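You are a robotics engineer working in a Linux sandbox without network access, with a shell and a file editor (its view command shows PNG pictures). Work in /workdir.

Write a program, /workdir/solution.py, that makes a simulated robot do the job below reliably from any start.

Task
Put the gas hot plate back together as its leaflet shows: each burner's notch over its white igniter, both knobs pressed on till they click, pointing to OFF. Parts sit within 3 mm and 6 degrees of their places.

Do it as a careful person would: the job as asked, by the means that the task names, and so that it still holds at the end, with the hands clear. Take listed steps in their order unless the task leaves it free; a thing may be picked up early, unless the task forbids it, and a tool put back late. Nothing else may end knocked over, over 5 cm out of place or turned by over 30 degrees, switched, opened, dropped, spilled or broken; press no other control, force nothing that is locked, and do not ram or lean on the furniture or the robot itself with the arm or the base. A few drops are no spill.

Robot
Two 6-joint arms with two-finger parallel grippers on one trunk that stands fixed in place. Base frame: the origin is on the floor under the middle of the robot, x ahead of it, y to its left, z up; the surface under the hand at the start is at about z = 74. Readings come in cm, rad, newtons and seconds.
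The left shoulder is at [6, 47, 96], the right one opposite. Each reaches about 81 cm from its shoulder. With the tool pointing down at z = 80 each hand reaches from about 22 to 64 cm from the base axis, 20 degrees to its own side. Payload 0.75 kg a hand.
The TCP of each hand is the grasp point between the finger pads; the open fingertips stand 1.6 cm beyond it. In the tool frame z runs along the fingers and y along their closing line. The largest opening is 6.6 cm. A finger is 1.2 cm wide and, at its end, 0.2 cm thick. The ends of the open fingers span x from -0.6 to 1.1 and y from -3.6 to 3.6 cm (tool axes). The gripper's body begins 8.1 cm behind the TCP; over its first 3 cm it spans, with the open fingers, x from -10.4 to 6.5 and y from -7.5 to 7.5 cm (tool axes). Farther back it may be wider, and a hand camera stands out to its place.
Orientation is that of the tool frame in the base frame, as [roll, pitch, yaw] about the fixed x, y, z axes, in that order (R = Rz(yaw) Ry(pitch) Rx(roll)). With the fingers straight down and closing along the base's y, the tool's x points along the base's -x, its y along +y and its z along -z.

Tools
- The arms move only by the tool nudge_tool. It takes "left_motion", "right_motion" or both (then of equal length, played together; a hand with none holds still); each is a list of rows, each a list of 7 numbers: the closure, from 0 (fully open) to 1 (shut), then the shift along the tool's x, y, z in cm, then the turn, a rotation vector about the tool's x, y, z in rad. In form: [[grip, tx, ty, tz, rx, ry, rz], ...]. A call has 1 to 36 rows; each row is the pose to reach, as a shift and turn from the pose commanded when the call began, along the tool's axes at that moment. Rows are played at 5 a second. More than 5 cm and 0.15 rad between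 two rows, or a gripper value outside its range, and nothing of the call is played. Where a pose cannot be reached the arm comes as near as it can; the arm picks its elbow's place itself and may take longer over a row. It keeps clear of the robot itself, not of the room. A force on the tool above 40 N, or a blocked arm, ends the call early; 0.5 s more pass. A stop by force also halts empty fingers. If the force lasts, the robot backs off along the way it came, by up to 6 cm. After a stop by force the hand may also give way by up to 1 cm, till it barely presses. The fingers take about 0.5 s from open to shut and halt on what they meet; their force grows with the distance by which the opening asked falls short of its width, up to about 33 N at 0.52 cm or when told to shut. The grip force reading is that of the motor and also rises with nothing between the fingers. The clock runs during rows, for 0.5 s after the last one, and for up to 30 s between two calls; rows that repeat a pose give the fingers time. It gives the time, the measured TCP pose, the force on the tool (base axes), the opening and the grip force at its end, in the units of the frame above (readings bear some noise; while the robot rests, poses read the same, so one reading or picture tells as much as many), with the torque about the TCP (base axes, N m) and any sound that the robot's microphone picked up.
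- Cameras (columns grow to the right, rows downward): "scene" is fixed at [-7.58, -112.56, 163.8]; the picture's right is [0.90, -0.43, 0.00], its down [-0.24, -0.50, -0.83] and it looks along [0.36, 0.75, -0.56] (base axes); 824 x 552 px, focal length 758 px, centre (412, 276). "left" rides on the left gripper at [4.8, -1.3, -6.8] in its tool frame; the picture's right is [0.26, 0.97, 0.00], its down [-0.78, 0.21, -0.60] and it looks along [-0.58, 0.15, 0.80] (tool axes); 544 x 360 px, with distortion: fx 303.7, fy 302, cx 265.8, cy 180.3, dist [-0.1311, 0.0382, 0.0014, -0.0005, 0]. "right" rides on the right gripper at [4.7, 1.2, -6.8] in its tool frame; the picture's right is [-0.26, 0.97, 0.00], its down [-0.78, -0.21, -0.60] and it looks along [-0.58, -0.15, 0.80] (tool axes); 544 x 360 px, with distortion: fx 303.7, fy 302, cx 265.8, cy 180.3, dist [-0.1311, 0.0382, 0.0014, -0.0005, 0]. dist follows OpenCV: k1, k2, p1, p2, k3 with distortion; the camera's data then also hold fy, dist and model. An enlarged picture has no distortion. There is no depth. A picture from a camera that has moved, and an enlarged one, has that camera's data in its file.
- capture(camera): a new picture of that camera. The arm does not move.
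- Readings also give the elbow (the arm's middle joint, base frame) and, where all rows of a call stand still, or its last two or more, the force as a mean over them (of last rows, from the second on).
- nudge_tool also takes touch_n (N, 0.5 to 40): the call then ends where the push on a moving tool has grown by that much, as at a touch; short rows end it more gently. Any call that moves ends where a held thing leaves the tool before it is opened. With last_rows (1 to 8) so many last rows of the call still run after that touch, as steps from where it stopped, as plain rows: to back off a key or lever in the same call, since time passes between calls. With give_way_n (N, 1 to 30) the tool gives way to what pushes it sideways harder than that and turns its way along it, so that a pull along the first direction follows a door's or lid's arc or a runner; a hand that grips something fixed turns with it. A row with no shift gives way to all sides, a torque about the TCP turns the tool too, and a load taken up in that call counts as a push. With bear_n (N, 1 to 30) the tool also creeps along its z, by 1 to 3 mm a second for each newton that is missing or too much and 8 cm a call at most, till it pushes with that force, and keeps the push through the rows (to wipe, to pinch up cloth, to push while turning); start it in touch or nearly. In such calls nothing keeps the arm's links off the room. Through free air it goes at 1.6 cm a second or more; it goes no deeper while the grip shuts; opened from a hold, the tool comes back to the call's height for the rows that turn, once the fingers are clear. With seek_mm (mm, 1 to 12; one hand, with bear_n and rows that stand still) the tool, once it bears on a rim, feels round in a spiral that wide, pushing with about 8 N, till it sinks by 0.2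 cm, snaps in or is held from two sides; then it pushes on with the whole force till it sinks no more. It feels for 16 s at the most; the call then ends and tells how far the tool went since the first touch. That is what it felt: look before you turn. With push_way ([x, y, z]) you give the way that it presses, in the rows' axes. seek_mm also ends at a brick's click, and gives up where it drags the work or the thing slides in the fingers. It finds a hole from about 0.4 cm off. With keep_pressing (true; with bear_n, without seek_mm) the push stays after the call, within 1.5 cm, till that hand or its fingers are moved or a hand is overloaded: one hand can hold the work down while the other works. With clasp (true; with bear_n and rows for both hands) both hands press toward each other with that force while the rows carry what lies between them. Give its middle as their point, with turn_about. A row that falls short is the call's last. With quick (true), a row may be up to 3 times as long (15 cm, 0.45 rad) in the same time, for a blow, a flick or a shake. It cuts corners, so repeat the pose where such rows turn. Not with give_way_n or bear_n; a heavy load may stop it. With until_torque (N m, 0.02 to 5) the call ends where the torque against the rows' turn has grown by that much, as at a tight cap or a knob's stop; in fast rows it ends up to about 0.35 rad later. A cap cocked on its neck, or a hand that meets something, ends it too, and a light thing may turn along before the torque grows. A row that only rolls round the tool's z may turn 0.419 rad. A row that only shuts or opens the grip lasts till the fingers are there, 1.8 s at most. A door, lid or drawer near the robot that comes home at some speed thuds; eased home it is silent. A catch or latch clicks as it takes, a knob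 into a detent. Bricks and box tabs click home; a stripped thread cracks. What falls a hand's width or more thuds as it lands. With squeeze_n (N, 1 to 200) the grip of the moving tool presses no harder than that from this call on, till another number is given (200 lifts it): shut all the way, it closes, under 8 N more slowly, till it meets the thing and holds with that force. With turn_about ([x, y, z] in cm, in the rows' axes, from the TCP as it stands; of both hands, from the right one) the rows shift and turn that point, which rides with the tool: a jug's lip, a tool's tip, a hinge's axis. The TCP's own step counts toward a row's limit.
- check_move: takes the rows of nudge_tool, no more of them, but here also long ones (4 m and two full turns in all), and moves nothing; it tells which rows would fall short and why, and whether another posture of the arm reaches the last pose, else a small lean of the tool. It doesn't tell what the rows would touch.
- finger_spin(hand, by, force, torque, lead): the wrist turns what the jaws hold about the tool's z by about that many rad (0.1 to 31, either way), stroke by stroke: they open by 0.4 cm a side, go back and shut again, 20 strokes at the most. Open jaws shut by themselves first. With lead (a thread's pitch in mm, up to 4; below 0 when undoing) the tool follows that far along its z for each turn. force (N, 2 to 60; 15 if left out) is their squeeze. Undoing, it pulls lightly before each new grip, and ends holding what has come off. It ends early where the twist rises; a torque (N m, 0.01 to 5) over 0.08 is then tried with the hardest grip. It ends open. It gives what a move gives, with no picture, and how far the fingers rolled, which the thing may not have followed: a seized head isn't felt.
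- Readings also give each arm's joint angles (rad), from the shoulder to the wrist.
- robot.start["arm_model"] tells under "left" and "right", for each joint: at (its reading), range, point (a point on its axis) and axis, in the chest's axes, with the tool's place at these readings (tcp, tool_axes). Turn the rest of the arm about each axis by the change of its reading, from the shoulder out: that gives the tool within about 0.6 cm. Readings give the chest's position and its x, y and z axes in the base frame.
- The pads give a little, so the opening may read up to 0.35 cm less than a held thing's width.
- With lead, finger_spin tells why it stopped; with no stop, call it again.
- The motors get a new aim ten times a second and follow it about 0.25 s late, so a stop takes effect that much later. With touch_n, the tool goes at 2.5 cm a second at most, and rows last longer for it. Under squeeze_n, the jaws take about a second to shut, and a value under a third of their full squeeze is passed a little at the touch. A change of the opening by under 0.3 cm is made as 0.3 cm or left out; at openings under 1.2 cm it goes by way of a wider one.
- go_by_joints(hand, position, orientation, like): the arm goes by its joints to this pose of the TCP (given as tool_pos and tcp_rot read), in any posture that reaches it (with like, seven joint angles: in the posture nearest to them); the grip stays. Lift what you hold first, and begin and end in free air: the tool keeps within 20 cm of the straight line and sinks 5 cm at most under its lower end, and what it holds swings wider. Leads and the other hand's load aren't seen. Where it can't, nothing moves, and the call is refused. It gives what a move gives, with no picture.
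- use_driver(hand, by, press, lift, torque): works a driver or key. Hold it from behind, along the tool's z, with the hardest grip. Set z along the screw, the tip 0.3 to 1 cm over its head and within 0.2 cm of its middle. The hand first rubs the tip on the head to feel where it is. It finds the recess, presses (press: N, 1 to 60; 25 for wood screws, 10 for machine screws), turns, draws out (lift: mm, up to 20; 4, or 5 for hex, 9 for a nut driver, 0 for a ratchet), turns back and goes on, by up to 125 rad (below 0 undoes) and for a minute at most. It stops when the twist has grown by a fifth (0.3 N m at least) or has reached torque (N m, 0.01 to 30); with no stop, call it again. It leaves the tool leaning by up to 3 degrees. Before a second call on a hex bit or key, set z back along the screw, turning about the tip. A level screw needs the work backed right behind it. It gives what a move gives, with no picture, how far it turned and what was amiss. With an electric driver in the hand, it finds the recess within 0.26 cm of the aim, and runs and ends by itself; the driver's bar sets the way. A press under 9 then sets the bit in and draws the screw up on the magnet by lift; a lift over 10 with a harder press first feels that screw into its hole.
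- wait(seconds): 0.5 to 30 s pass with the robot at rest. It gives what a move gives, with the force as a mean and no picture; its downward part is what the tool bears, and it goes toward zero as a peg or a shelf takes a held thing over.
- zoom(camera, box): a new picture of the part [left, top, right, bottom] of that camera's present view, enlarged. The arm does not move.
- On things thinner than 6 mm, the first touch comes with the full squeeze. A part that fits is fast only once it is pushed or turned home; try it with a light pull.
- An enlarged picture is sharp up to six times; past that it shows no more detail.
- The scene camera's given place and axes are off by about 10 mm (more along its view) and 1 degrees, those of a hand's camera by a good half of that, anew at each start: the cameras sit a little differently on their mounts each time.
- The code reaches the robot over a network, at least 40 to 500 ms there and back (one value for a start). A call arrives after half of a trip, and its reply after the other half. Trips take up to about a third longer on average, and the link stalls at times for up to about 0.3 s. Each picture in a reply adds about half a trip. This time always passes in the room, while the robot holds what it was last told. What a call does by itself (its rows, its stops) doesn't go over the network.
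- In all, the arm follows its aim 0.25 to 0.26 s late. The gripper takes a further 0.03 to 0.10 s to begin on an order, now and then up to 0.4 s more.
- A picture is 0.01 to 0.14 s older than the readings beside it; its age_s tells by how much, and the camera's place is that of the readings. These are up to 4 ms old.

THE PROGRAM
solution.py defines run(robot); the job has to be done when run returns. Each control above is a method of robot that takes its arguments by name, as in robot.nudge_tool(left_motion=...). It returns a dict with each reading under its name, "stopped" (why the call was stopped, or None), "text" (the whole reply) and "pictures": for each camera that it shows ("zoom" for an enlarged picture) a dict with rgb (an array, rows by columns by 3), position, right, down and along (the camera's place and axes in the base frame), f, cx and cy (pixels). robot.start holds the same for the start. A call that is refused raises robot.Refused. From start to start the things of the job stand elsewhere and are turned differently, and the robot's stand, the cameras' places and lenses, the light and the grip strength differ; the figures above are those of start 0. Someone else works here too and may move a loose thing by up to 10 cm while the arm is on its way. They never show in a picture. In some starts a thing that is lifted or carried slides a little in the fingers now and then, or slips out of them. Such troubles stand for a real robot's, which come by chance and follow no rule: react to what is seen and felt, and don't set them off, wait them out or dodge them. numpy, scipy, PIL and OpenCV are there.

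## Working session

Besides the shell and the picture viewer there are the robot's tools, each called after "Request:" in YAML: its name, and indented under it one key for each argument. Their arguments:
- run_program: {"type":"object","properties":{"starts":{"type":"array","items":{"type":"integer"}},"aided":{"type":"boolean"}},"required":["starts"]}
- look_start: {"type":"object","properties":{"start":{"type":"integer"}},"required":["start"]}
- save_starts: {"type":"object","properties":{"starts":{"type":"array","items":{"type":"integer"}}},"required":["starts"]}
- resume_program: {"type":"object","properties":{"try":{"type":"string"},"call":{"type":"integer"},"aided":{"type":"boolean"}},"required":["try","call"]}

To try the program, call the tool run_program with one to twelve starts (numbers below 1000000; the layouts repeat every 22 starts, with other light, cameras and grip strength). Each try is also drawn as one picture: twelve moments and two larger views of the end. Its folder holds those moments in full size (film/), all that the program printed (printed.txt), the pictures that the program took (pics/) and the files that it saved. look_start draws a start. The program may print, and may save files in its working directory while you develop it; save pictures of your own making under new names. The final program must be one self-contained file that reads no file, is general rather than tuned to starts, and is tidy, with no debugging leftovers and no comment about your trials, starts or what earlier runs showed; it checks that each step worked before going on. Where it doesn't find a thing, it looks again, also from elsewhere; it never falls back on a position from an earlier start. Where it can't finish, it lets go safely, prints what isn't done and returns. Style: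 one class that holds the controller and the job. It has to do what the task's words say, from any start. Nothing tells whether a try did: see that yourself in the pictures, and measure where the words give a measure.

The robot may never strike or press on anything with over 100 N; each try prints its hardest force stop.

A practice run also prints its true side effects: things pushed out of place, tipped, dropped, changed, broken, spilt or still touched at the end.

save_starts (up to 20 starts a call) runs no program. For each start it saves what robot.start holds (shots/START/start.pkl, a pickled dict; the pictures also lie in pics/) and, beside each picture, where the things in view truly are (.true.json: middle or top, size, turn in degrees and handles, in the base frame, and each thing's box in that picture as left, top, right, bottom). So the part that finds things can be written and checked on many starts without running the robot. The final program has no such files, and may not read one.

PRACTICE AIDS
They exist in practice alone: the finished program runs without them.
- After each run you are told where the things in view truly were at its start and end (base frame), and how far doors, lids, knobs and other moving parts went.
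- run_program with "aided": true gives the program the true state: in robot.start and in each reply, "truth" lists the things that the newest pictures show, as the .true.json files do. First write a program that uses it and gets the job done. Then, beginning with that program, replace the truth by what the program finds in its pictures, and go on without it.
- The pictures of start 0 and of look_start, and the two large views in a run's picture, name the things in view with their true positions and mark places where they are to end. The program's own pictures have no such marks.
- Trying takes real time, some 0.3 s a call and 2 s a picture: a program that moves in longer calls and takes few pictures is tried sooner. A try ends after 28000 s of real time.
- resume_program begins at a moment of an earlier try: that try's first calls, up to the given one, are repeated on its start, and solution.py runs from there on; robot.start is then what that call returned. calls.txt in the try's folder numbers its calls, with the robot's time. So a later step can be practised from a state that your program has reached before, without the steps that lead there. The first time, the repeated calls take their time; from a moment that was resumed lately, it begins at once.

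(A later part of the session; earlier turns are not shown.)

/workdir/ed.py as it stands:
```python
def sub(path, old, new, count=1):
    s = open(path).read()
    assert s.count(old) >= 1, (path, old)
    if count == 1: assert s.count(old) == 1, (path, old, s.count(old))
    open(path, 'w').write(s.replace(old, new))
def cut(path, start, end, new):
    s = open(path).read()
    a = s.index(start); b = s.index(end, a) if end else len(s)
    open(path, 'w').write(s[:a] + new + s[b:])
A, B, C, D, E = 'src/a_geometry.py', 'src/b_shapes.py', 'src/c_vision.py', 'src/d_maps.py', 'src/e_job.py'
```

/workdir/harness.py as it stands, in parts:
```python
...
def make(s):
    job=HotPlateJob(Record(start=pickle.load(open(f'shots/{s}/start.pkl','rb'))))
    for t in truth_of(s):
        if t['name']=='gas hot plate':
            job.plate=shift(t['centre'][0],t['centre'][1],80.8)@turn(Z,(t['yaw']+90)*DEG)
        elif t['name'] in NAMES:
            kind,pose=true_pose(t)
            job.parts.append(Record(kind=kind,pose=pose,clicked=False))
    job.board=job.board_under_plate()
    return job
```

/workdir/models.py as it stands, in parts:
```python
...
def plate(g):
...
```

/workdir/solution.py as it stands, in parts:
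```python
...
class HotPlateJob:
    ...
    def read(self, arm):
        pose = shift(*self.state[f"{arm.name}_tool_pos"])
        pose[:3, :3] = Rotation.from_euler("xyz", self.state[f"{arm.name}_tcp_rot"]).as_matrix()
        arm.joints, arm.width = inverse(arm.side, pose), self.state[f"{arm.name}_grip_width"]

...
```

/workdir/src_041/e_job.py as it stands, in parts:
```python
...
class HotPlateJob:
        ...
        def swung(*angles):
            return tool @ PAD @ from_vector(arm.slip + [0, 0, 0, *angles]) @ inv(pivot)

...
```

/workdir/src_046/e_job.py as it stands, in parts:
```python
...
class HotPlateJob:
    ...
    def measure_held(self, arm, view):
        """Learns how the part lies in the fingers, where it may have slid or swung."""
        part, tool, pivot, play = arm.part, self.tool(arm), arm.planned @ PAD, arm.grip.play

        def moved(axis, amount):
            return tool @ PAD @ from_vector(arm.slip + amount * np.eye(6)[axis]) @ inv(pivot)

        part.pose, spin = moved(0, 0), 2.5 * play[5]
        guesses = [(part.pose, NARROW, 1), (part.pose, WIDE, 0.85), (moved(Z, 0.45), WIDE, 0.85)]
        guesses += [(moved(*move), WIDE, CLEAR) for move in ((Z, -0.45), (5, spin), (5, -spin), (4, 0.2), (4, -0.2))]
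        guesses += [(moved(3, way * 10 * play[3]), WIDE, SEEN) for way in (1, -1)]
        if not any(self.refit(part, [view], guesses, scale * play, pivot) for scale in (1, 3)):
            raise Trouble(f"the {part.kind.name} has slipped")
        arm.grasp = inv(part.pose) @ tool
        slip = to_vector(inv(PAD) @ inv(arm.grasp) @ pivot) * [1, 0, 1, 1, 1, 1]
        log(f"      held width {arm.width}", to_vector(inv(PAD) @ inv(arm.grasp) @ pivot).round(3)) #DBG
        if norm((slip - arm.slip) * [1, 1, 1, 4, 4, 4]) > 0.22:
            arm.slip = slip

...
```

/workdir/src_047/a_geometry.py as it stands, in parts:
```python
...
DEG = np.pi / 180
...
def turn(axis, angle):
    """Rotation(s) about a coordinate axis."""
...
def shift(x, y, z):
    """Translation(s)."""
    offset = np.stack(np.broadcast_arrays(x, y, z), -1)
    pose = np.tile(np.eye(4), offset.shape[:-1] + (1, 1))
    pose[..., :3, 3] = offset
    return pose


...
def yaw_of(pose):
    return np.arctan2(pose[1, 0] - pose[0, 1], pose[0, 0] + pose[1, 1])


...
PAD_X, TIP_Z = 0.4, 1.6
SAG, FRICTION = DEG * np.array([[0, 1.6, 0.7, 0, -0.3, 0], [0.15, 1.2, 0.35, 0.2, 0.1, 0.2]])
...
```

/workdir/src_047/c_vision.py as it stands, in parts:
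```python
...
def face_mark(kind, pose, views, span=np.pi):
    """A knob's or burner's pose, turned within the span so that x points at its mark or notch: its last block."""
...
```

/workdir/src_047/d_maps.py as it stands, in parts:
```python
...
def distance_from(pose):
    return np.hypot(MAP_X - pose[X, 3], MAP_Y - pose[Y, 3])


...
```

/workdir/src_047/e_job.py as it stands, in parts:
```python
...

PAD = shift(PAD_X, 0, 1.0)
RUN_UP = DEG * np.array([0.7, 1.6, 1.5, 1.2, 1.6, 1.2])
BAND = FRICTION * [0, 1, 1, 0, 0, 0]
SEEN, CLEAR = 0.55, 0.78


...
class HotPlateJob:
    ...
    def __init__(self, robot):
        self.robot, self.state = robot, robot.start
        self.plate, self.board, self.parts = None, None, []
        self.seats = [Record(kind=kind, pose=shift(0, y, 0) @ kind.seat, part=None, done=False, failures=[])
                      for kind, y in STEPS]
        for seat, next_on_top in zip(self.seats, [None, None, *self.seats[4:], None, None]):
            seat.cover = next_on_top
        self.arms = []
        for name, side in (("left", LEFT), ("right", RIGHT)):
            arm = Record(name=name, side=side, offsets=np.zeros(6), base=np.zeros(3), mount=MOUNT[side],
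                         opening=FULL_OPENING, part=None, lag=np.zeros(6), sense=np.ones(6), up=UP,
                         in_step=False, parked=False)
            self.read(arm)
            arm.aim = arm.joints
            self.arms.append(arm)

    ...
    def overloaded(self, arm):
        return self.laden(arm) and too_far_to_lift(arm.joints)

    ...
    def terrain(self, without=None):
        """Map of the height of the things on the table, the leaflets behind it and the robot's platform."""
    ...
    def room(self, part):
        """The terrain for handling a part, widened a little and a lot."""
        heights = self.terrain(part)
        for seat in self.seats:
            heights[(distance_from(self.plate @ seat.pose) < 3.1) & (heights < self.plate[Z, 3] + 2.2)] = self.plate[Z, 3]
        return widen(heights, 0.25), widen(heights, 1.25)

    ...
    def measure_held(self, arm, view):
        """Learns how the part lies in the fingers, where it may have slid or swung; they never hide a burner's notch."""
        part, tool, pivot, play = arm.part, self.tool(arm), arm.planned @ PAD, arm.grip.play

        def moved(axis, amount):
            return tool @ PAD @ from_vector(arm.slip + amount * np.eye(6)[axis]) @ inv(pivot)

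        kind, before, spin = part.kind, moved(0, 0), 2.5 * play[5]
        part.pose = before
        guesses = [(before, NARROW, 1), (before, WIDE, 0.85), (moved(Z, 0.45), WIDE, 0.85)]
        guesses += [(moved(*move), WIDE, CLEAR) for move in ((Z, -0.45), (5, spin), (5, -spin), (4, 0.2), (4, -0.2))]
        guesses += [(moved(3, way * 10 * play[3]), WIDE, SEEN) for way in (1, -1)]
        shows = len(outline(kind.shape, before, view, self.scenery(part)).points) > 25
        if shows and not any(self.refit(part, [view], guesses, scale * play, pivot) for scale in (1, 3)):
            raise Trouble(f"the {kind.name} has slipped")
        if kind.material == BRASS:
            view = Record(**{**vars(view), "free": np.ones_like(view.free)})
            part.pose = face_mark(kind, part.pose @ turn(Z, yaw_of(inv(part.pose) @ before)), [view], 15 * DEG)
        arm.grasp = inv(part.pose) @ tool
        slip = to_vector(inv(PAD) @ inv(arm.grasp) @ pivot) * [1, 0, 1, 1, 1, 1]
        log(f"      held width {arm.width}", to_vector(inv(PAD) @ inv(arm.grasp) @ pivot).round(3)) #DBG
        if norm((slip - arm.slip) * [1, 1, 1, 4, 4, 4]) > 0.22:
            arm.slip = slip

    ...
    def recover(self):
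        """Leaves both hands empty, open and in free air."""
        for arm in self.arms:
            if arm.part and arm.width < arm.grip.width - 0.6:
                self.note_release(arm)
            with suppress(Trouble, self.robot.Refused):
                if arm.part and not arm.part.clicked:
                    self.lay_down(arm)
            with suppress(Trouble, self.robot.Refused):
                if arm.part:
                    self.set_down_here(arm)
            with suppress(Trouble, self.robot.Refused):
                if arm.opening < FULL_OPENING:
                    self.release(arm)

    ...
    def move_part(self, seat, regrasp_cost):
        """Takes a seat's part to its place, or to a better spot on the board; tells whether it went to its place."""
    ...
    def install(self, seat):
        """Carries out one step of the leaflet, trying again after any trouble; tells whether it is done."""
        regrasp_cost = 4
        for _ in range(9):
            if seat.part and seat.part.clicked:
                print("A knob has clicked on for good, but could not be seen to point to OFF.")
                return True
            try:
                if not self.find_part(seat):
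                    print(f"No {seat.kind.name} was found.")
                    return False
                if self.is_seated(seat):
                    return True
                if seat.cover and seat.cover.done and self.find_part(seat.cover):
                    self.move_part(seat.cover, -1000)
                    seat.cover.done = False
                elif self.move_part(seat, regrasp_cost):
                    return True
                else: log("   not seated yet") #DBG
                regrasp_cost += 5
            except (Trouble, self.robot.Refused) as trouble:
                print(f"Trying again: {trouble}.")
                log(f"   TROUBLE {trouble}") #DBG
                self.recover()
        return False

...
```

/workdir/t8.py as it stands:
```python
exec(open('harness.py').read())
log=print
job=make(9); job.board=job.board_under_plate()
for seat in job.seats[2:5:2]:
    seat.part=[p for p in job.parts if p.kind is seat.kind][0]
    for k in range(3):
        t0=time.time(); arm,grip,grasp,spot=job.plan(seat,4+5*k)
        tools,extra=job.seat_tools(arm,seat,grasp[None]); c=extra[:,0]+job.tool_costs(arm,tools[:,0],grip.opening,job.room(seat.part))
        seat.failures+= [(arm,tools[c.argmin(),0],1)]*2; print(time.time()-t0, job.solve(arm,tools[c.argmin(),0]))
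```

Request:
resume_program:
  try: "047_start49"
  call: 174

```text
start 49: the program ran to its end; ended at 1860 s after 341 calls; force stops 0; side effects: none; picture: runs/048_start49/film.png
truly, at the start (base frame, cm): gas hot plate middle [52.6, 1.1, 79.1], turned -89.0 degrees; drip pan middle [32.3, 36.9, 75.9], turned 123.0 degrees; large burner middle [34.5, 18.9, 76.2], turned -14.0 degrees; large burner cap middle [34.2, 10.9, 75.8], turned -89.0 degrees; burner grate middle [55.3, 34.8, 77.3], turned -116.0 degrees; drip pan middle [32.8, -33.9, 75.9], turned -121.0 degrees; small burner middle [31.5, -18.1, 76.2], turned 59.0 degrees; small burner cap middle [31.3, -10.3, 75.8], turned -16.0 degrees; burner grate middle [55.9, -39.2, 76.7], turned 15.0 degrees; burner knob middle [33.2, 3.8, 76.5], turned 7.0 degrees; burner knob middle [34.3, -3.5, 76.5], turned -19.0 degrees; hot plate board middle [46.3, 1.1, 74.6], turned -89.0 degrees
truly, at the end (base frame, cm): gas hot plate middle [52.6, 1.1, 79.1], turned -89.0 degrees; drip pan middle [32.3, 36.9, 75.9], turned 123.0 degrees; large burner middle [34.5, 18.9, 76.2], turned -14.0 degrees; large burner cap middle [34.2, 10.9, 75.8], turned -89.0 degrees; burner grate middle [55.3, 34.8, 77.3], turned -116.0 degrees; drip pan middle [32.8, -33.9, 75.9], turned -121.0 degrees; small burner middle [31.5, -18.1, 76.2], turned 59.0 degrees; small burner cap middle [31.3, -10.3, 75.8], turned -16.0 degrees; burner grate middle [55.9, -39.2, 76.7], turned 15.0 degrees; burner knob middle [43.6, -8.5, 82.4], turned -90.0 degrees; burner knob middle [43.4, 10.5, 82.4], turned -89.0 degrees
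The hot plate is together.
```

```bash
cd /workdir; grep -v "plate 0\|settle\|lower\|press\|plate view" runs/048_start49/log.txt | sed 's/\[ */[/g' | awk '{$1=$1};1' | cut -c1-90 | head -70 | paste -sd'|'
```

```text
[fit1] knob 1.00 192 n1 [33.33 3.79 75.26] tilt 0.5 yaw 97.4|[fit2] knob 1.00 190 n1 [33.32 3.79 75.25] tilt 0.0 yaw 98.2|[fit3] knob 0.96 103 n1 [33.32 3.82 75.23] tilt 0.0 yaw 97.3|[fit4] knob 0.96 114 n1 [33.33 3.81 75.24] tilt 0.0 yaw 97.2|[fit5] knob 0.97 116 n1 [33.32 3.84 75.24] tilt 0.1 yaw 97.2|at grasp [-0.117 0.014 -0.094 -0.008 -0.002 -0.005]|width 3.28|[fit6] knob 0.97 62 n1 [33.26 3.78 78.38] tilt 0.6 yaw 96.0|held width 3.28 [0.147 0.003 0.052 0.004 -0.001 0.023]|FLIP knob [41.567 24.88 81.902] 70.04186680281164|== knob 9.5 820.2|plate 1.00 38 [0.002 -0.032 -0.007 -0. 0. -0. ]|[fit7] knob 0.06 14 n153 [41.57 24.88 82. ] tilt 0.0 yaw 0.0|[fit8] knob 0.25 18 n153 [41.57 24.88 82. ] tilt 0.0 yaw 0.0|SURVEY 1 3|closer look knob [41.75 26.75 75.353]|SURVEY 2 1|closer look knob [47.5 32.25 75.353]|SURVEY 3 1|closer look knob [53. 29.25 75.353]|SURVEY 4 1|SURVEY 5 12|closer look knob [41.75 26.5 75.353]|SURVEY 6 1|found knob 0.71 [41.7 25.9 76.7] tilt 86 yaw 71|[fit9] knob 0.85 204 n9 [41.56 25.79 77.03] tilt 90.0 yaw 81.3|[fit10] knob 0.85 199 n1 [41.57 25.79 77.03] tilt 89.9 yaw 81.0|righting cost 1.8 left [0.276 0.006 -0.961]|[fit11] knob 0.84 101 n1 [41.59 25.77 77.04] tilt 89.9 yaw 81.1|[fit12] knob 0.78 102 n1 [41.58 25.79 77.04] tilt 90.0 yaw 81.2|[fit13] knob 0.79 103 n3 [41.62 25.85 77.06] tilt 89.7 yaw 81.3|at grasp [0.079 -0.109 0.047 0.002 0.005 -0.003]|width 3.28|[fit14] knob 0.94 85 n1 [41.93 25.86 80.42] tilt 90.0 yaw 81.0|held width 3.28 [-0.005 0.006 -0.133 0.019 -0.001 -0.012]|lay at [43.73 37.065 79.323] tilt 2 [0.72 0.89 1.6 -0.99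 1.63 2.56]|not seated yet|[fit15] knob 1.00 157 n1 [34.43 -3.55 75.15] tilt 0.4 yaw 70.7|[fit16] knob 1.00 159 n1 [34.42 -3.56 75.16] tilt 0.0 yaw 70.7|plan cost 3.3 left w1.2 lean -8 None [3.3 inf inf inf]|[fit17] knob 0.93 105 n1 [34.45 -3.51 75.22] tilt 0.0 yaw 70.9|[fit18] knob 0.94 107 n1 [34.43 -3.52 75.22] tilt 0.0 yaw 70.8|at grasp [0.034 -0.089 0.042 0.004 0.001 0.001]|width 1.08|[fit19] knob 0.97 67 n1 [34.49 -3.51 78.33] tilt 0.6 yaw 70.7|held width 1.08 [-0.077 0.006 -0.197 0. 0.001 0. ]|place tip 0 [0.75 0.79 1.09 0.06 1.37 -2.44]|[fit20] knob 0.98 65 n1 [43.36 10.48 85.66] tilt 0.1 yaw 1.1|held width 1.08 [-0.071 0.006 -0.209 0. -0.001 0. ]|[fit21] knob 0.99 69 n1 [43.54 10.44 83.17] tilt 0.1 yaw 1.0|held width 1.08 [-0.069 0.004 -0.214 -0. -0. 0. ]|[fit22] knob 0.99 69 n1 [43.49 10.41 83.14] tilt 0.1 yaw 0.8|held width 1.08 [-0.07 0.004 -0.215 -0. -0. 0. ]|[fit23] knob 0.97 68 n1 [43.55 10.58 83.14] tilt 0.1 yaw 0.7|held width 1.08 [-0.07 0.004 -0.215 -0. -0. 0. ]|[fit24] knob 0.99 69 n1 [43.44 10.55 82.95] tilt 0.3 yaw 0.9|held width 1.08 [-0.071 0.004 -0.213 -0. -0. 0. ]|heard: snap|[fit25] knob 0.83 95 n1 [43.39 10.49 81.14] tilt 0.6 yaw 0.1|seat error [0. -0.02 0.04] tilt 0.6 yaw -0.7|== knob -9.5 1525.3|[fit26] knob 0.20 36 n153 [43.54 37.13 79.26] tilt 1.8 yaw 80.6|[fit27] knob 0.40 33 n153 [43.54 37.13 79.26] tilt 1.8 yaw 80.6|SURVEY 7 3|found knob 1.00 [43.6 37.1 75.4] tilt 1 yaw 80|[fit28] knob 1.00 161 n1 [43.64 37.16 75.4 ] tilt 0.4 yaw 79.5|[fit29] knob 1.00 162 n1 [43.63 37.16 75.39] tilt 0.0 yaw 80.0|plan cost 7.0 left w1.2 lean 16 [34.243 1.29 ] [inf inf inf inf]|[fit30] knob 0.99 82 n1 [43.62 37.19 75.39] tilt 0.0 yaw 79.4|[fit31] knob 0.99 85 n1 [43.63 37.22 75.39] tilt 0.0 yaw 79.5
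```

```bash
cd /workdir; cat > build.py <<'E'
"""build.py [final] -> solution.py"""
import sys,glob,re
s=''.join(open(f).read() for f in sorted(glob.glob('src/[a-e]_*.py')))
clean=''.join(l for l in s.splitlines(True) if '#DBG' not in l)
open('clean.py','w').write(clean)
open('solution.py','w').write(clean if 'final' in sys.argv else s)
for i,l in enumerate(clean.split('\n'),1):
    if len(l)>120: print(i,len(l),l.strip()[:150])
names=set(re.findall(r'def (\w+)',clean))|set(re.findall(r'\b[A-Z][A-Z_]+\b',clean))
print('once:',[n for n in names if len(re.findall(r'\b'+n+r'\b',clean))<2], len(clean.split('\n')),'lines')
compile(clean,'clean','exec')
E
python build.py; python -m pyflakes clean.py; python -m pycodestyle --max-line-length=120 clean.py | head
```

```text
989 121 """Takes a heavy part along a path; shoulder and elbow move by turns, or their friction would read as a force."""
1000 121 """Raises the shoulder to this angle under a heavy part; far out it only creeps, so the aim stays close to it."""
1054 122 if miss < tolerance * (1 + 0.15 * attempt) and (-0.45 < height or self.overloaded(arm)) and height < 0.45:
1128 122 heights[(distance_from(self.plate @ seat.pose) < 3.1) & (heights < self.plate[Z, 3] + 2.2)] = self.plate[Z, 3]
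1344 121 """Learns how the part lies in the fingers, where it may have slid or swung; they never hide a burner's notch."""
once: ['BORDER_REPLICATE', '__init__', 'OFF', 'INTER_LINEAR', 'MORPH_ELLIPSE'] 1752 lines
python3.13: No module named pyflakes
python3.13: No module named pycodestyle
```

```bash
cd /workdir; cat > e.py <<'E'
from ed import *
sub(E,'"""Takes a heavy part along a path; shoulder and elbow move by turns, or their friction would read as a force."""','"""Takes a heavy part along a path; shoulder and elbow move by turns, or their friction reads as a force."""')
sub(E,'"""Raises the shoulder to this angle under a heavy part; far out it only creeps, so the aim stays close to it."""','"""Raises the shoulder to this angle under a heavy part; far out it only creeps, so the aim stays close."""')
sub(E,'''                if miss < tolerance * (1 + 0.15 * attempt) and (-0.45 < height or self.overloaded(arm)) and height < 0.45:
''','''                level = abs(height) < 0.45 or height < 0 and self.overloaded(arm)
                if level and miss < tolerance * (1 + 0.15 * attempt):
''')
sub(E,'''        """The terrain for handling a part, widened a little and a lot."""
        heights = self.terrain(part)
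        for seat in self.seats:
            heights[(distance_from(self.plate @ seat.pose) < 3.1) & (heights < self.plate[Z, 3] + 2.2)] = self.plate[Z, 3]
''','''        """The terrain for handling a part, without the seats' own pegs, widened a little and a lot."""
        heights, top = self.terrain(part), self.plate[Z, 3]
        for seat in self.seats:
            heights[(distance_from(self.plate @ seat.pose) < 3.1) & (heights < top + 2.2)] = top
''')
sub(E,'"""Learns how the part lies in the fingers, where it may have slid or swung; they never hide a burner\'s notch."""','"""Learns how the part lies in the fingers, where it may have slid or swung."""')
sub(E,'''            view = Record(**{**vars(view), "free": np.ones_like(view.free)})
            part.pose = face_mark(kind, part.pose @ turn(Z, yaw_of(inv(part.pose) @ before)), [view], 15 * DEG)
''','''            # The notch lies between the fingers, so they cannot hide it.
            unmasked = Record(**{**vars(view), "free": np.ones_like(view.free)})
            part.pose = face_mark(kind, part.pose @ turn(Z, yaw_of(inv(part.pose) @ before)), [unmasked], 15 * DEG)
''')
sub(E,'''PAD = shift(PAD_X, 0, 1.0)
RUN_UP = DEG * np.array([0.7, 1.6, 1.5, 1.2, 1.6, 1.2])
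BAND = FRICTION * [0, 1, 1, 0, 0, 0]
SEEN, CLEAR = 0.55, 0.78
''','''PAD = shift(PAD_X, 0, 1.0)  # where the finger pads bear, in the tool's frame
RUN_UP = DEG * np.array([0.7, 1.6, 1.5, 1.2, 1.6, 1.2])  # enough to set each joint sliding
BAND = FRICTION * [0, 1, 1, 0, 0, 0]  # the friction of shoulder and elbow alone
SEEN, CLEAR = 0.55, 0.78  # scores of a fit that counts, and of one that leaves no doubt
SET_ASIDE = -1000  # a cost of regrasping that always sends a part to the board
''')
sub(E,'self.move_part(seat.cover, -1000)','self.move_part(seat.cover, SET_ASIDE)')
sub(E,'''        self.robot, self.state = robot, robot.start
''','''        self.robot, self.state = robot, robot.start
        # A picture that shows too little can also make a fit break down numerically.
        self.mishaps = (Trouble, robot.Refused, ValueError, IndexError, cv2.error)
''')
sub(E,'suppress(Trouble, self.robot.Refused)','suppress(*self.mishaps)',0)
sub(E,'except (Trouble, self.robot.Refused) as trouble','except self.mishaps as trouble',0)
sub(E,'''                log(f"   TROUBLE {trouble}") #DBG
''','''                log(f"   TROUBLE {trouble}") #DBG
                if not isinstance(trouble, Trouble): import traceback; log(traceback.format_exc()) #DBG
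''')
E
python - <<'E'
s=open('/workdir/ed.py').read().replace("open(path, 'w').write(s.replace(old, new))","open(path, 'w').write(s.replace(old, new))")
E
python e.py; sed -i "s/job=HotPlateJob(Record(start=/job=HotPlateJob(Record(Refused=Trouble,start=/" harness.py; python build.py; python t8.py | tail -1; rm -rf src_049; cp -r src src_049
```

```text
once: ['BORDER_REPLICATE', '__init__', 'OFF', 'INTER_LINEAR', 'MORPH_ELLIPSE'] 1757 lines
0.9900534152984619 [0.6  1.27 0.2  0.33 1.61 1.76]
```

Request:
run_program:
  starts: [66,67,68,69,70,71,72,73,74,75,84,87]

```text
start 66: the program ran to its end; ended at 4441 s after 1135 calls; force stops 0; side effects: none; picture: runs/049_start66/film.png
truly, at the start (base frame, cm): gas hot plate middle [56.4, -4.9, 79.1], turned -89.0 degrees; drip pan middle [45.3, 27.5, 75.9], turned 78.0 degrees; large burner middle [34.0, 13.7, 76.2], turned 78.0 degrees; large burner cap middle [34.8, 4.9, 75.8], turned 161.0 degrees; burner grate middle [62.5, 24.9, 76.7], turned 180.0 degrees; drip pan middle [40.7, -43.3, 75.9], turned 106.0 degrees; small burner middle [36.3, -28.5, 76.2], turned -135.0 degrees; small burner cap middle [34.7, -14.4, 75.8], turned 96.0 degrees; burner grate middle [58.4, -38.5, 77.3], turned 89.0 degrees; burner knob middle [37.1, -7.9, 76.5], turned -175.0 degrees; burner knob middle [31.3, -6.6, 76.0], turned 134.0 degrees; hot plate board middle [50.1, -5.0, 74.6], turned -89.0 degrees
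truly, at the end (base frame, cm): gas hot plate middle [56.5, -4.9, 79.1], turned -89.0 degrees; drip pan middle [45.3, 27.5, 75.9], turned 78.0 degrees; large burner middle [34.0, 13.7, 76.2], turned 78.0 degrees; large burner cap middle [34.8, 4.9, 75.8], turned 161.0 degrees; burner grate middle [62.5, 24.9, 76.7], turned 180.0 degrees; drip pan middle [58.1, 4.7, 81.5], turned -106.0 degrees; small burner middle [36.3, -28.6, 76.2], turned -135.0 degrees; burner grate middle [58.4, -38.5, 77.3], turned 89.0 degrees; burner knob middle [47.1, 4.4, 82.4], turned -87.0 degrees; burner knob middle [47.6, -14.6, 82.4], turned -87.0 degrees
  return _methods._mean(a, axis=axis, dtype=dtype,
  ret = ret.dtype.type(ret / rcount)
No drip pan was found.
Not done: drip pan, large burner, small burner, large cap, small cap, grate, grate

start 67: the program ran to its end; ended at 1803 s after 553 calls; force stops 0; side effects: none; picture: runs/049_start67/film.png
truly, at the start (base frame, cm): gas hot plate middle [62.1, -10.8, 79.1], turned -91.0 degrees; drip pan middle [46.9, 24.7, 75.9], turned -75.0 degrees; large burner middle [38.0, 7.7, 76.0], turned -115.0 degrees; large burner cap middle [44.0, -0.5, 75.8], turned -91.0 degrees; burner grate middle [64.2, 26.2, 77.3], turned -104.0 degrees; drip pan middle [41.6, -47.0, 75.9], turned 148.0 degrees; small burner middle [56.8, -35.2, 76.2], turned -175.0 degrees; small burner cap middle [43.6, -21.9, 75.8], turned -91.0 degrees; burner grate middle [62.8, -46.6, 77.3], turned 1.0 degrees; burner knob middle [47.1, -8.9, 76.5], turned 100.0 degrees; burner knob middle [40.0, -12.5, 76.5], turned -88.0 degrees; hot plate board middle [55.8, -10.7, 74.6], turned -91.0 degrees
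truly, at the end (base frame, cm): gas hot plate middle [62.0, -10.8, 79.1], turned -91.0 degrees; drip pan middle [47.0, 24.7, 75.9], turned -75.0 degrees; large burner middle [38.0, 7.8, 76.0], turned -115.0 degrees; large burner cap middle [44.0, -0.4, 75.8], turned -91.0 degrees; burner grate middle [64.2, 26.2, 77.3], turned -104.0 degrees; drip pan middle [41.6, -47.0, 75.9], turned 148.0 degrees; small burner middle [56.8, -35.2, 76.2], turned -175.0 degrees; small burner cap middle [43.6, -21.8, 75.8], turned -91.0 degrees; burner grate middle [62.8, -46.6, 77.3], turned 1.0 degrees; burner knob middle [51.4, -44.9, 76.5], turned -1.0 degrees; burner knob middle [53.1, -1.2, 82.4], turned -91.0 degrees
Trying again: the right hand could not be lined up.
Trying again: the right hand could not be lined up.
Trying again: the right hand could not be lined up.
Trying again: the right hand could not be lined up.
Trying again: the right hand could not be lined up.
Trying again: the right hand could not be lined up.
Trying again: the right hand could not be lined up.
Trying again: the right hand could not be lined up.
Trying again: the right hand could not be lined up.
Not done: knob, drip pan, drip pan, large burner, small burner, large cap, small cap, grate, grate

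start 68: the program ran to its end; ended at 2691 s after 843 calls; force stops 0; side effects: none; picture: runs/049_start68/film.png
truly, at the start (base frame, cm): gas hot plate middle [52.9, 3.4, 79.1], turned -90.0 degrees; drip pan middle [35.6, 37.2, 75.9], turned 14.0 degrees; large burner middle [34.7, 22.5, 76.2], turned -130.0 degrees; large burner cap middle [33.8, 9.3, 75.8], turned -60.0 degrees; burner grate middle [55.8, 44.4, 76.7], turned -50.0 degrees; drip pan middle [34.5, -30.9, 75.9], turned 2.0 degrees; small burner middle [34.6, -15.5, 76.2], turned -50.0 degrees; small burner cap middle [34.6, -7.9, 75.8], turned -90.0 degrees; burner grate middle [53.0, -37.8, 76.7], turned 168.0 degrees; burner knob middle [27.8, -7.7, 76.0], turned 21.0 degrees; burner knob middle [29.5, -1.2, 76.5], turned -20.0 degrees; hot plate board middle [46.6, 3.4, 74.6], turned -90.0 degrees
truly, at the end (base frame, cm): gas hot plate middle [53.0, 3.4, 79.1], turned -90.0 degrees; drip pan middle [55.0, 13.0, 81.5], turned -146.0 degrees; large burner middle [54.9, 12.9, 82.4], turned -89.0 degrees; large burner cap middle [54.9, 12.9, 83.4], turned -120.0 degrees; burner grate middle [55.0, 12.9, 82.9], turned 180.0 degrees; drip pan middle [54.9, -6.1, 81.5], turned 166.0 degrees; small burner middle [54.9, -6.0, 82.4], turned -91.0 degrees; small burner cap middle [54.9, -6.0, 83.4], turned -30.0 degrees; burner grate middle [55.0, -6.0, 82.9], turned 90.0 degrees; burner knob middle [43.8, -6.0, 82.4], turned -90.0 degrees; burner knob middle [43.9, 13.0, 82.4], turned -90.0 degrees
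The hot plate is together.

start 69: the program ran to its end; ended at 2271 s after 784 calls; force stops 0; side effects: none; picture: runs/049_start69/film.png
truly, at the start (base frame, cm): gas hot plate middle [61.0, -1.0, 79.1], turned -90.0 degrees; drip pan middle [44.1, 35.0, 75.9], turned 140.0 degrees; large burner middle [38.4, 18.4, 76.2], turned 49.0 degrees; large burner cap middle [42.8, 9.1, 75.8], turned -90.0 degrees; burner grate middle [65.6, 31.9, 77.3], turned -14.0 degrees; drip pan middle [45.5, -35.4, 75.9], turned 21.0 degrees; small burner middle [40.1, -21.5, 76.2], turned -157.0 degrees; small burner cap middle [39.8, -12.5, 75.8], turned -114.0 degrees; burner grate middle [67.1, -28.8, 76.7], turned 90.0 degrees; burner knob middle [35.9, -5.3, 76.0], turned 110.0 degrees; burner knob middle [42.7, -5.3, 76.5], turned -20.0 degrees; hot plate board middle [54.7, -0.9, 74.6], turned -90.0 degrees
truly, at the end (base frame, cm): gas hot plate middle [61.0, -1.0, 79.1], turned -90.0 degrees; drip pan middle [63.0, 8.4, 81.5], turned -106.0 degrees; large burner middle [63.0, 8.5, 82.4], turned -90.0 degrees; large burner cap middle [63.0, 8.4, 83.4], turned -139.0 degrees; burner grate middle [63.1, 8.5, 82.9], turned 0.0 degrees; drip pan middle [63.0, -10.5, 81.5], turned -101.0 degrees; small burner middle [62.9, -10.5, 82.4], turned -92.0 degrees; small burner cap middle [62.8, -10.5, 83.4], turned -57.0 degrees; burner grate middle [62.9, -10.5, 82.9], turned 89.0 degrees; burner knob middle [51.9, -10.4, 82.4], turned -89.0 degrees; burner knob middle [52.0, 8.6, 82.4], turned -89.0 degrees
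The hot plate is together.

start 70: the program ran to its end; ended at 2754 s after 936 calls; force stops 0; side effects: none; picture: runs/049_start70/film.png
truly, at the start (base frame, cm): gas hot plate middle [52.8, -5.6, 79.1], turned -89.0 degrees; drip pan middle [33.7, 29.7, 75.9], turned -113.0 degrees; large burner middle [34.1, 13.0, 76.2], turned -129.0 degrees; large burner cap middle [34.3, 4.0, 75.8], turned -89.0 degrees; burner grate middle [51.3, 30.6, 77.3], turned -88.0 degrees; drip pan middle [38.2, -39.1, 75.9], turned 102.0 degrees; small burner middle [31.8, -27.5, 76.2], turned -35.0 degrees; small burner cap middle [29.4, -17.0, 75.8], turned 155.0 degrees; burner grate middle [55.8, -36.5, 77.3], turned -89.0 degrees; burner knob middle [27.4, 2.3, 76.0], turned -89.0 degrees; burner knob middle [27.8, -3.8, 76.0], turned 160.0 degrees; hot plate board middle [46.6, -5.7, 74.6], turned -89.0 degrees
truly, at the end (base frame, cm): gas hot plate middle [52.9, -5.6, 79.1], turned -89.0 degrees; drip pan middle [54.6, 3.9, 81.5], turned 72.0 degrees; large burner middle [54.6, 4.0, 82.4], turned -89.0 degrees; large burner cap middle [54.5, 4.0, 83.4], turned -147.0 degrees; burner grate middle [54.6, 4.0, 82.9], turned -178.0 degrees; drip pan middle [55.0, -15.0, 81.5], turned -124.0 degrees; small burner middle [55.1, -15.0, 82.4], turned -88.0 degrees; small burner cap middle [55.0, -14.9, 83.4], turned -84.0 degrees; burner grate middle [55.1, -14.9, 82.9], turned 1.0 degrees; burner knob middle [43.5, 3.7, 82.4], turned -89.0 degrees; burner knob middle [44.0, -15.3, 82.4], turned -88.0 degrees
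Trying again: the left arm stopped: stopped in row 7 (left hand): the held thing left the tool; the commanded pose is now the measured one.
Trying again: the right arm stopped: stopped in row 8 (right hand): the held thing left the tool; the commanded pose is now the measured one.
The hot plate is together.

start 71: the program ran to its end; ended at 2365 s after 813 calls; force stops 0; side effects: none; picture: runs/049_start71/film.png
truly, at the start (base frame, cm): gas hot plate middle [52.6, 1.2, 79.1], turned -89.0 degrees; drip pan middle [32.3, 36.9, 75.9], turned 123.0 degrees; large burner middle [34.5, 18.9, 76.2], turned -14.0 degrees; large burner cap middle [34.1, 10.9, 75.8], turned -89.0 degrees; burner grate middle [55.2, 34.8, 77.3], turned -116.0 degrees; drip pan middle [32.8, -33.9, 75.9], turned -121.0 degrees; small burner middle [31.5, -18.1, 76.2], turned 59.0 degrees; small burner cap middle [31.3, -10.3, 75.8], turned -16.0 degrees; burner grate middle [55.9, -39.2, 76.7], turned 15.0 degrees; burner knob middle [33.2, 3.8, 76.5], turned 7.0 degrees; burner knob middle [34.3, -3.5, 76.5], turned -19.0 degrees; hot plate board middle [46.3, 1.1, 74.6], turned -89.0 degrees
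truly, at the end (base frame, cm): gas hot plate middle [52.6, 1.2, 79.1], turned -89.0 degrees; drip pan middle [54.5, 10.6, 81.5], turned -56.0 degrees; large burner middle [54.5, 10.7, 82.4], turned -89.0 degrees; large burner cap middle [54.5, 10.6, 83.4], turned -133.0 degrees; burner grate middle [54.5, 10.6, 82.9], turned -89.0 degrees; drip pan middle [54.6, -8.3, 81.5], turned 95.0 degrees; small burner middle [54.7, -8.4, 82.4], turned -90.0 degrees; small burner cap middle [54.6, -8.4, 83.4], turned 60.0 degrees; burner grate middle [54.6, -8.2, 82.9], turned 1.0 degrees; burner knob middle [43.4, 10.5, 82.4], turned -90.0 degrees; burner knob middle [43.6, -8.5, 82.4], turned -89.0 degrees
Trying again: the drip pan is no longer where it lay.
Trying again: the left arm stopped: stopped in row 8 (left hand): the held thing left the tool; the commanded pose is now the measured one.
The hot plate is together.

start 72: the program ran to its end; ended at 2480 s after 789 calls; force stops 0; side effects: none; picture: runs/049_start72/film.png
truly, at the start (base frame, cm): gas hot plate middle [63.0, -3.9, 79.1], turned -91.0 degrees; drip pan middle [46.6, 36.9, 75.9], turned -132.0 degrees; large burner middle [51.6, 20.6, 76.2], turned -93.0 degrees; large burner cap middle [42.4, 17.8, 75.8], turned -63.0 degrees; burner grate middle [68.1, 30.2, 77.3], turned 86.0 degrees; drip pan middle [45.4, -34.9, 75.9], turned 179.0 degrees; small burner middle [39.2, -23.9, 76.2], turned 126.0 degrees; small burner cap middle [44.5, -15.1, 75.8], turned -91.0 degrees; burner grate middle [65.9, -37.3, 77.3], turned 74.0 degrees; burner knob middle [37.8, 0.2, 76.0], turned 77.0 degrees; burner knob middle [39.4, -9.1, 76.5], turned 142.0 degrees; hot plate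 board middle [56.7, -3.8, 74.6], turned -91.0 degrees
truly, at the end (base frame, cm): gas hot plate middle [63.0, -3.9, 79.1], turned -91.0 degrees; drip pan middle [65.0, 5.5, 81.5], turned -43.0 degrees; large burner middle [65.0, 5.6, 82.4], turned -91.0 degrees; large burner cap middle [65.0, 5.7, 83.4], turned 12.0 degrees; burner grate middle [65.0, 5.6, 82.9], turned 89.0 degrees; drip pan middle [64.8, -13.3, 81.5], turned 73.0 degrees; small burner middle [64.8, -13.4, 82.4], turned -91.0 degrees; small burner cap middle [64.8, -13.4, 83.4], turned -36.0 degrees; burner grate middle [64.9, -13.4, 82.9], turned 90.0 degrees; burner knob middle [54.0, 5.7, 82.4], turned -91.0 degrees; burner knob middle [53.8, -13.3, 82.4], turned -90.0 degrees
Trying again: the small cap is no longer where it lay.
The hot plate is together.

start 73: the program ran to its end; ended at 2517 s after 919 calls; force stops 1, the hardest at 40 N; side effects: none; picture: runs/049_start73/film.png
truly, at the start (base frame, cm): gas hot plate middle [52.9, -2.0, 79.1], turned 88.0 degrees; drip pan middle [36.0, 36.4, 75.9], turned 100.0 degrees; large burner middle [33.9, 20.1, 76.2], turned -130.0 degrees; large burner cap middle [33.8, 11.1, 75.8], turned -90.0 degrees; burner grate middle [52.4, 40.5, 76.7], turned -173.0 degrees; drip pan middle [40.0, -31.2, 75.9], turned -110.0 degrees; small burner middle [33.7, -17.9, 76.2], turned -50.0 degrees; small burner cap middle [33.7, -10.3, 75.8], turned -90.0 degrees; burner grate middle [57.3, -34.5, 77.3], turned 80.0 degrees; burner knob middle [27.1, 9.6, 76.0], turned 25.0 degrees; burner knob middle [31.3, -4.5, 76.5], turned 23.0 degrees; hot plate board middle [45.8, 1.0, 74.6], turned -90.0 degrees
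truly, at the end (base frame, cm): gas hot plate middle [52.9, -2.0, 79.1], turned 88.0 degrees; drip pan middle [51.3, 7.6, 81.5], turned -64.0 degrees; large burner middle [50.5, -11.4, 82.4], turned 88.0 degrees; large burner cap middle [50.5, -11.4, 83.4], turned -92.0 degrees; burner grate middle [51.3, 7.4, 82.9], turned 178.0 degrees; drip pan middle [50.6, -11.4, 81.5], turned 56.0 degrees; small burner middle [51.2, 7.5, 82.4], turned 88.0 degrees; small burner cap middle [51.2, 7.5, 83.4], turned -64.0 degrees; burner grate middle [50.7, -11.4, 82.9], turned 178.0 degrees; burner knob middle [62.3, 7.1, 82.4], turned 89.0 degrees; burner knob middle [61.7, -11.9, 82.4], turned 88.0 degrees
Trying again: the left arm stopped: stopped in row 6 (left hand): the held thing left the tool; the commanded pose is now the measured one.
Trying again: the left arm stopped: stopped in row 2 (left hand): the held thing left the tool; the commanded pose is now the measured one.
The hot plate is together.

start 74: the program ran to its end; ended at 2293 s after 739 calls; force stops 0; side effects: none; picture: runs/049_start74/film.png
truly, at the start (base frame, cm): gas hot plate middle [53.7, -7.1, 79.1], turned -90.0 degrees; drip pan middle [38.2, 31.3, 75.9], turned -76.0 degrees; large burner middle [32.8, 12.2, 76.2], turned 99.0 degrees; large burner cap middle [35.5, 3.0, 75.8], turned -90.0 degrees; burner grate middle [56.1, 23.9, 77.3], turned -90.0 degrees; drip pan middle [34.8, -44.1, 75.9], turned -180.0 degrees; small burner middle [42.3, -34.1, 76.2], turned 101.0 degrees; small burner cap middle [31.4, -26.9, 75.8], turned -111.0 degrees; burner grate middle [56.9, -47.2, 76.7], turned -17.0 degrees; burner knob middle [44.3, 18.7, 76.5], turned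 88.0 degrees; burner knob middle [32.8, -12.8, 76.5], turned -179.0 degrees; hot plate board middle [47.4, -7.0, 74.6], turned -90.0 degrees
truly, at the end (base frame, cm): gas hot plate middle [53.8, -7.1, 79.1], turned -90.0 degrees; drip pan middle [55.7, 2.5, 81.5], turned 96.0 degrees; large burner middle [55.8, 2.4, 82.4], turned -92.0 degrees; large burner cap middle [55.7, 2.4, 83.4], turned -150.0 degrees; burner grate middle [55.7, 2.4, 82.9], turned -90.0 degrees; drip pan middle [55.7, -16.5, 81.5], turned 71.0 degrees; small burner middle [55.7, -16.6, 82.4], turned -91.0 degrees; small burner cap middle [55.7, -16.5, 83.4], turned -7.0 degrees; burner grate middle [55.6, -16.5, 82.9], turned 90.0 degrees; burner knob middle [44.7, 2.5, 82.4], turned -91.0 degrees; burner knob middle [44.6, -16.5, 82.4], turned -90.0 degrees
The hot plate is together.

start 75: the program ran to its end; ended at 2516 s after 860 calls; force stops 0; side effects: none; picture: runs/049_start75/film.png
truly, at the start (base frame, cm): gas hot plate middle [52.0, -4.8, 79.1], turned -90.0 degrees; drip pan middle [33.1, 35.6, 75.9], turned -146.0 degrees; large burner middle [59.3, 20.5, 76.2], turned -19.0 degrees; large burner cap middle [28.7, 5.7, 75.8], turned -10.0 degrees; burner grate middle [54.3, 35.2, 76.7], turned -11.0 degrees; drip pan middle [37.6, -41.9, 75.9], turned -109.0 degrees; small burner middle [34.2, -4.8, 76.2], turned 24.0 degrees; small burner cap middle [27.5, -26.3, 75.5], turned -106.0 degrees; burner grate middle [54.1, -35.9, 77.3], turned -90.0 degrees; burner knob middle [26.9, -4.8, 76.0], turned 179.0 degrees; burner knob middle [26.8, 17.2, 76.0], turned -112.0 degrees; hot plate board middle [45.7, -4.8, 74.6], turned -90.0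 degrees
truly, at the end (base frame, cm): gas hot plate middle [52.0, -4.9, 79.1], turned -90.0 degrees; drip pan middle [53.9, 4.7, 81.5], turned 31.0 degrees; large burner middle [54.0, 4.6, 82.4], turned -90.0 degrees; large burner cap middle [54.1, 4.5, 83.4], turned 95.0 degrees; burner grate middle [54.0, 4.7, 82.9], turned -90.0 degrees; drip pan middle [53.9, -14.4, 81.5], turned 164.0 degrees; small burner middle [53.9, -14.3, 82.4], turned -90.0 degrees; small burner cap middle [53.9, -14.3, 83.4], turned 129.0 degrees; burner grate middle [54.0, -14.3, 82.9], turned 90.0 degrees; burner knob middle [42.9, 4.7, 82.4], turned -90.0 degrees; burner knob middle [42.8, -14.3, 82.4], turned -90.0 degrees
Trying again: the grate is no longer where it lay.
The hot plate is together.

start 84: the program ran to its end; ended at 2301 s after 776 calls; force stops 0; side effects: none; picture: runs/049_start84/film.png
truly, at the start (base frame, cm): gas hot plate middle [56.0, -7.1, 79.1], turned -91.0 degrees; drip pan middle [39.8, 29.9, 75.9], turned 81.0 degrees; large burner middle [34.2, 10.8, 76.2], turned 164.0 degrees; large burner cap middle [37.8, 3.1, 75.8], turned -91.0 degrees; burner grate middle [58.0, 30.6, 77.3], turned 107.0 degrees; drip pan middle [36.6, -37.8, 75.9], turned 179.0 degrees; small burner middle [33.1, -26.1, 76.2], turned -139.0 degrees; small burner cap middle [39.3, -18.3, 75.8], turned 180.0 degrees; burner grate middle [58.5, -45.5, 77.3], turned -162.0 degrees; burner knob middle [50.2, 17.6, 76.5], turned -135.0 degrees; burner knob middle [52.8, -32.0, 76.5], turned 60.0 degrees; hot plate board middle [49.7, -7.0, 74.6], turned -91.0 degrees
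truly, at the end (base frame, cm): gas hot plate middle [56.0, -7.1, 79.1], turned -91.0 degrees; drip pan middle [58.0, 2.4, 81.5], turned -57.0 degrees; large burner middle [58.1, 2.4, 82.4], turned -91.0 degrees; large burner cap middle [58.1, 2.3, 83.4], turned -121.0 degrees; burner grate middle [58.0, 2.3, 82.9], turned 179.0 degrees; drip pan middle [57.8, -16.6, 81.5], turned 41.0 degrees; small burner middle [57.8, -16.7, 82.4], turned -92.0 degrees; small burner cap middle [57.8, -16.7, 83.4], turned -151.0 degrees; burner grate middle [57.9, -16.6, 82.9], turned 179.0 degrees; burner knob middle [47.0, 2.5, 82.4], turned -91.0 degrees; burner knob middle [46.8, -16.5, 82.4], turned -91.0 degrees
The hot plate is together.

start 87: the program ran to its end; ended at 2326 s after 816 calls; force stops 1, the hardest at 40 N; side effects: none; picture: runs/049_start87/film.png
truly, at the start (base frame, cm): gas hot plate middle [57.8, 5.7, 79.1], turned -92.0 degrees; drip pan middle [45.1, 44.1, 75.9], turned 101.0 degrees; large burner middle [35.0, 30.9, 76.2], turned -131.0 degrees; large burner cap middle [34.5, 15.3, 75.8], turned 4.0 degrees; burner grate middle [60.3, 34.6, 77.3], turned -2.0 degrees; drip pan middle [40.6, -29.7, 75.9], turned -42.0 degrees; small burner middle [39.0, -12.7, 76.2], turned -52.0 degrees; small burner cap middle [37.9, -5.4, 75.8], turned 3.0 degrees; burner grate middle [59.1, -23.9, 77.3], turned -2.0 degrees; burner knob middle [35.6, 8.4, 76.5], turned -125.0 degrees; burner knob middle [48.3, -17.7, 76.5], turned 91.0 degrees; hot plate board middle [51.5, 5.9, 74.6], turned -92.0 degrees
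truly, at the end (base frame, cm): gas hot plate middle [57.9, 5.7, 79.1], turned -92.0 degrees; drip pan middle [60.1, 15.1, 81.5], turned -112.0 degrees; large burner middle [60.2, 15.1, 82.4], turned -92.0 degrees; large burner cap middle [60.2, 15.0, 83.4], turned -103.0 degrees; burner grate middle [60.1, 15.1, 82.9], turned -2.0 degrees; drip pan middle [59.5, -3.8, 81.5], turned 97.0 degrees; small burner middle [59.5, -3.8, 82.4], turned -92.0 degrees; small burner cap middle [59.4, -3.8, 83.4], turned 46.0 degrees; burner grate middle [59.6, -3.8, 82.9], turned -2.0 degrees; burner knob middle [49.1, 15.5, 82.4], turned -91.0 degrees; burner knob middle [48.5, -3.5, 82.4], turned -92.0 degrees
The hot plate is together.
```

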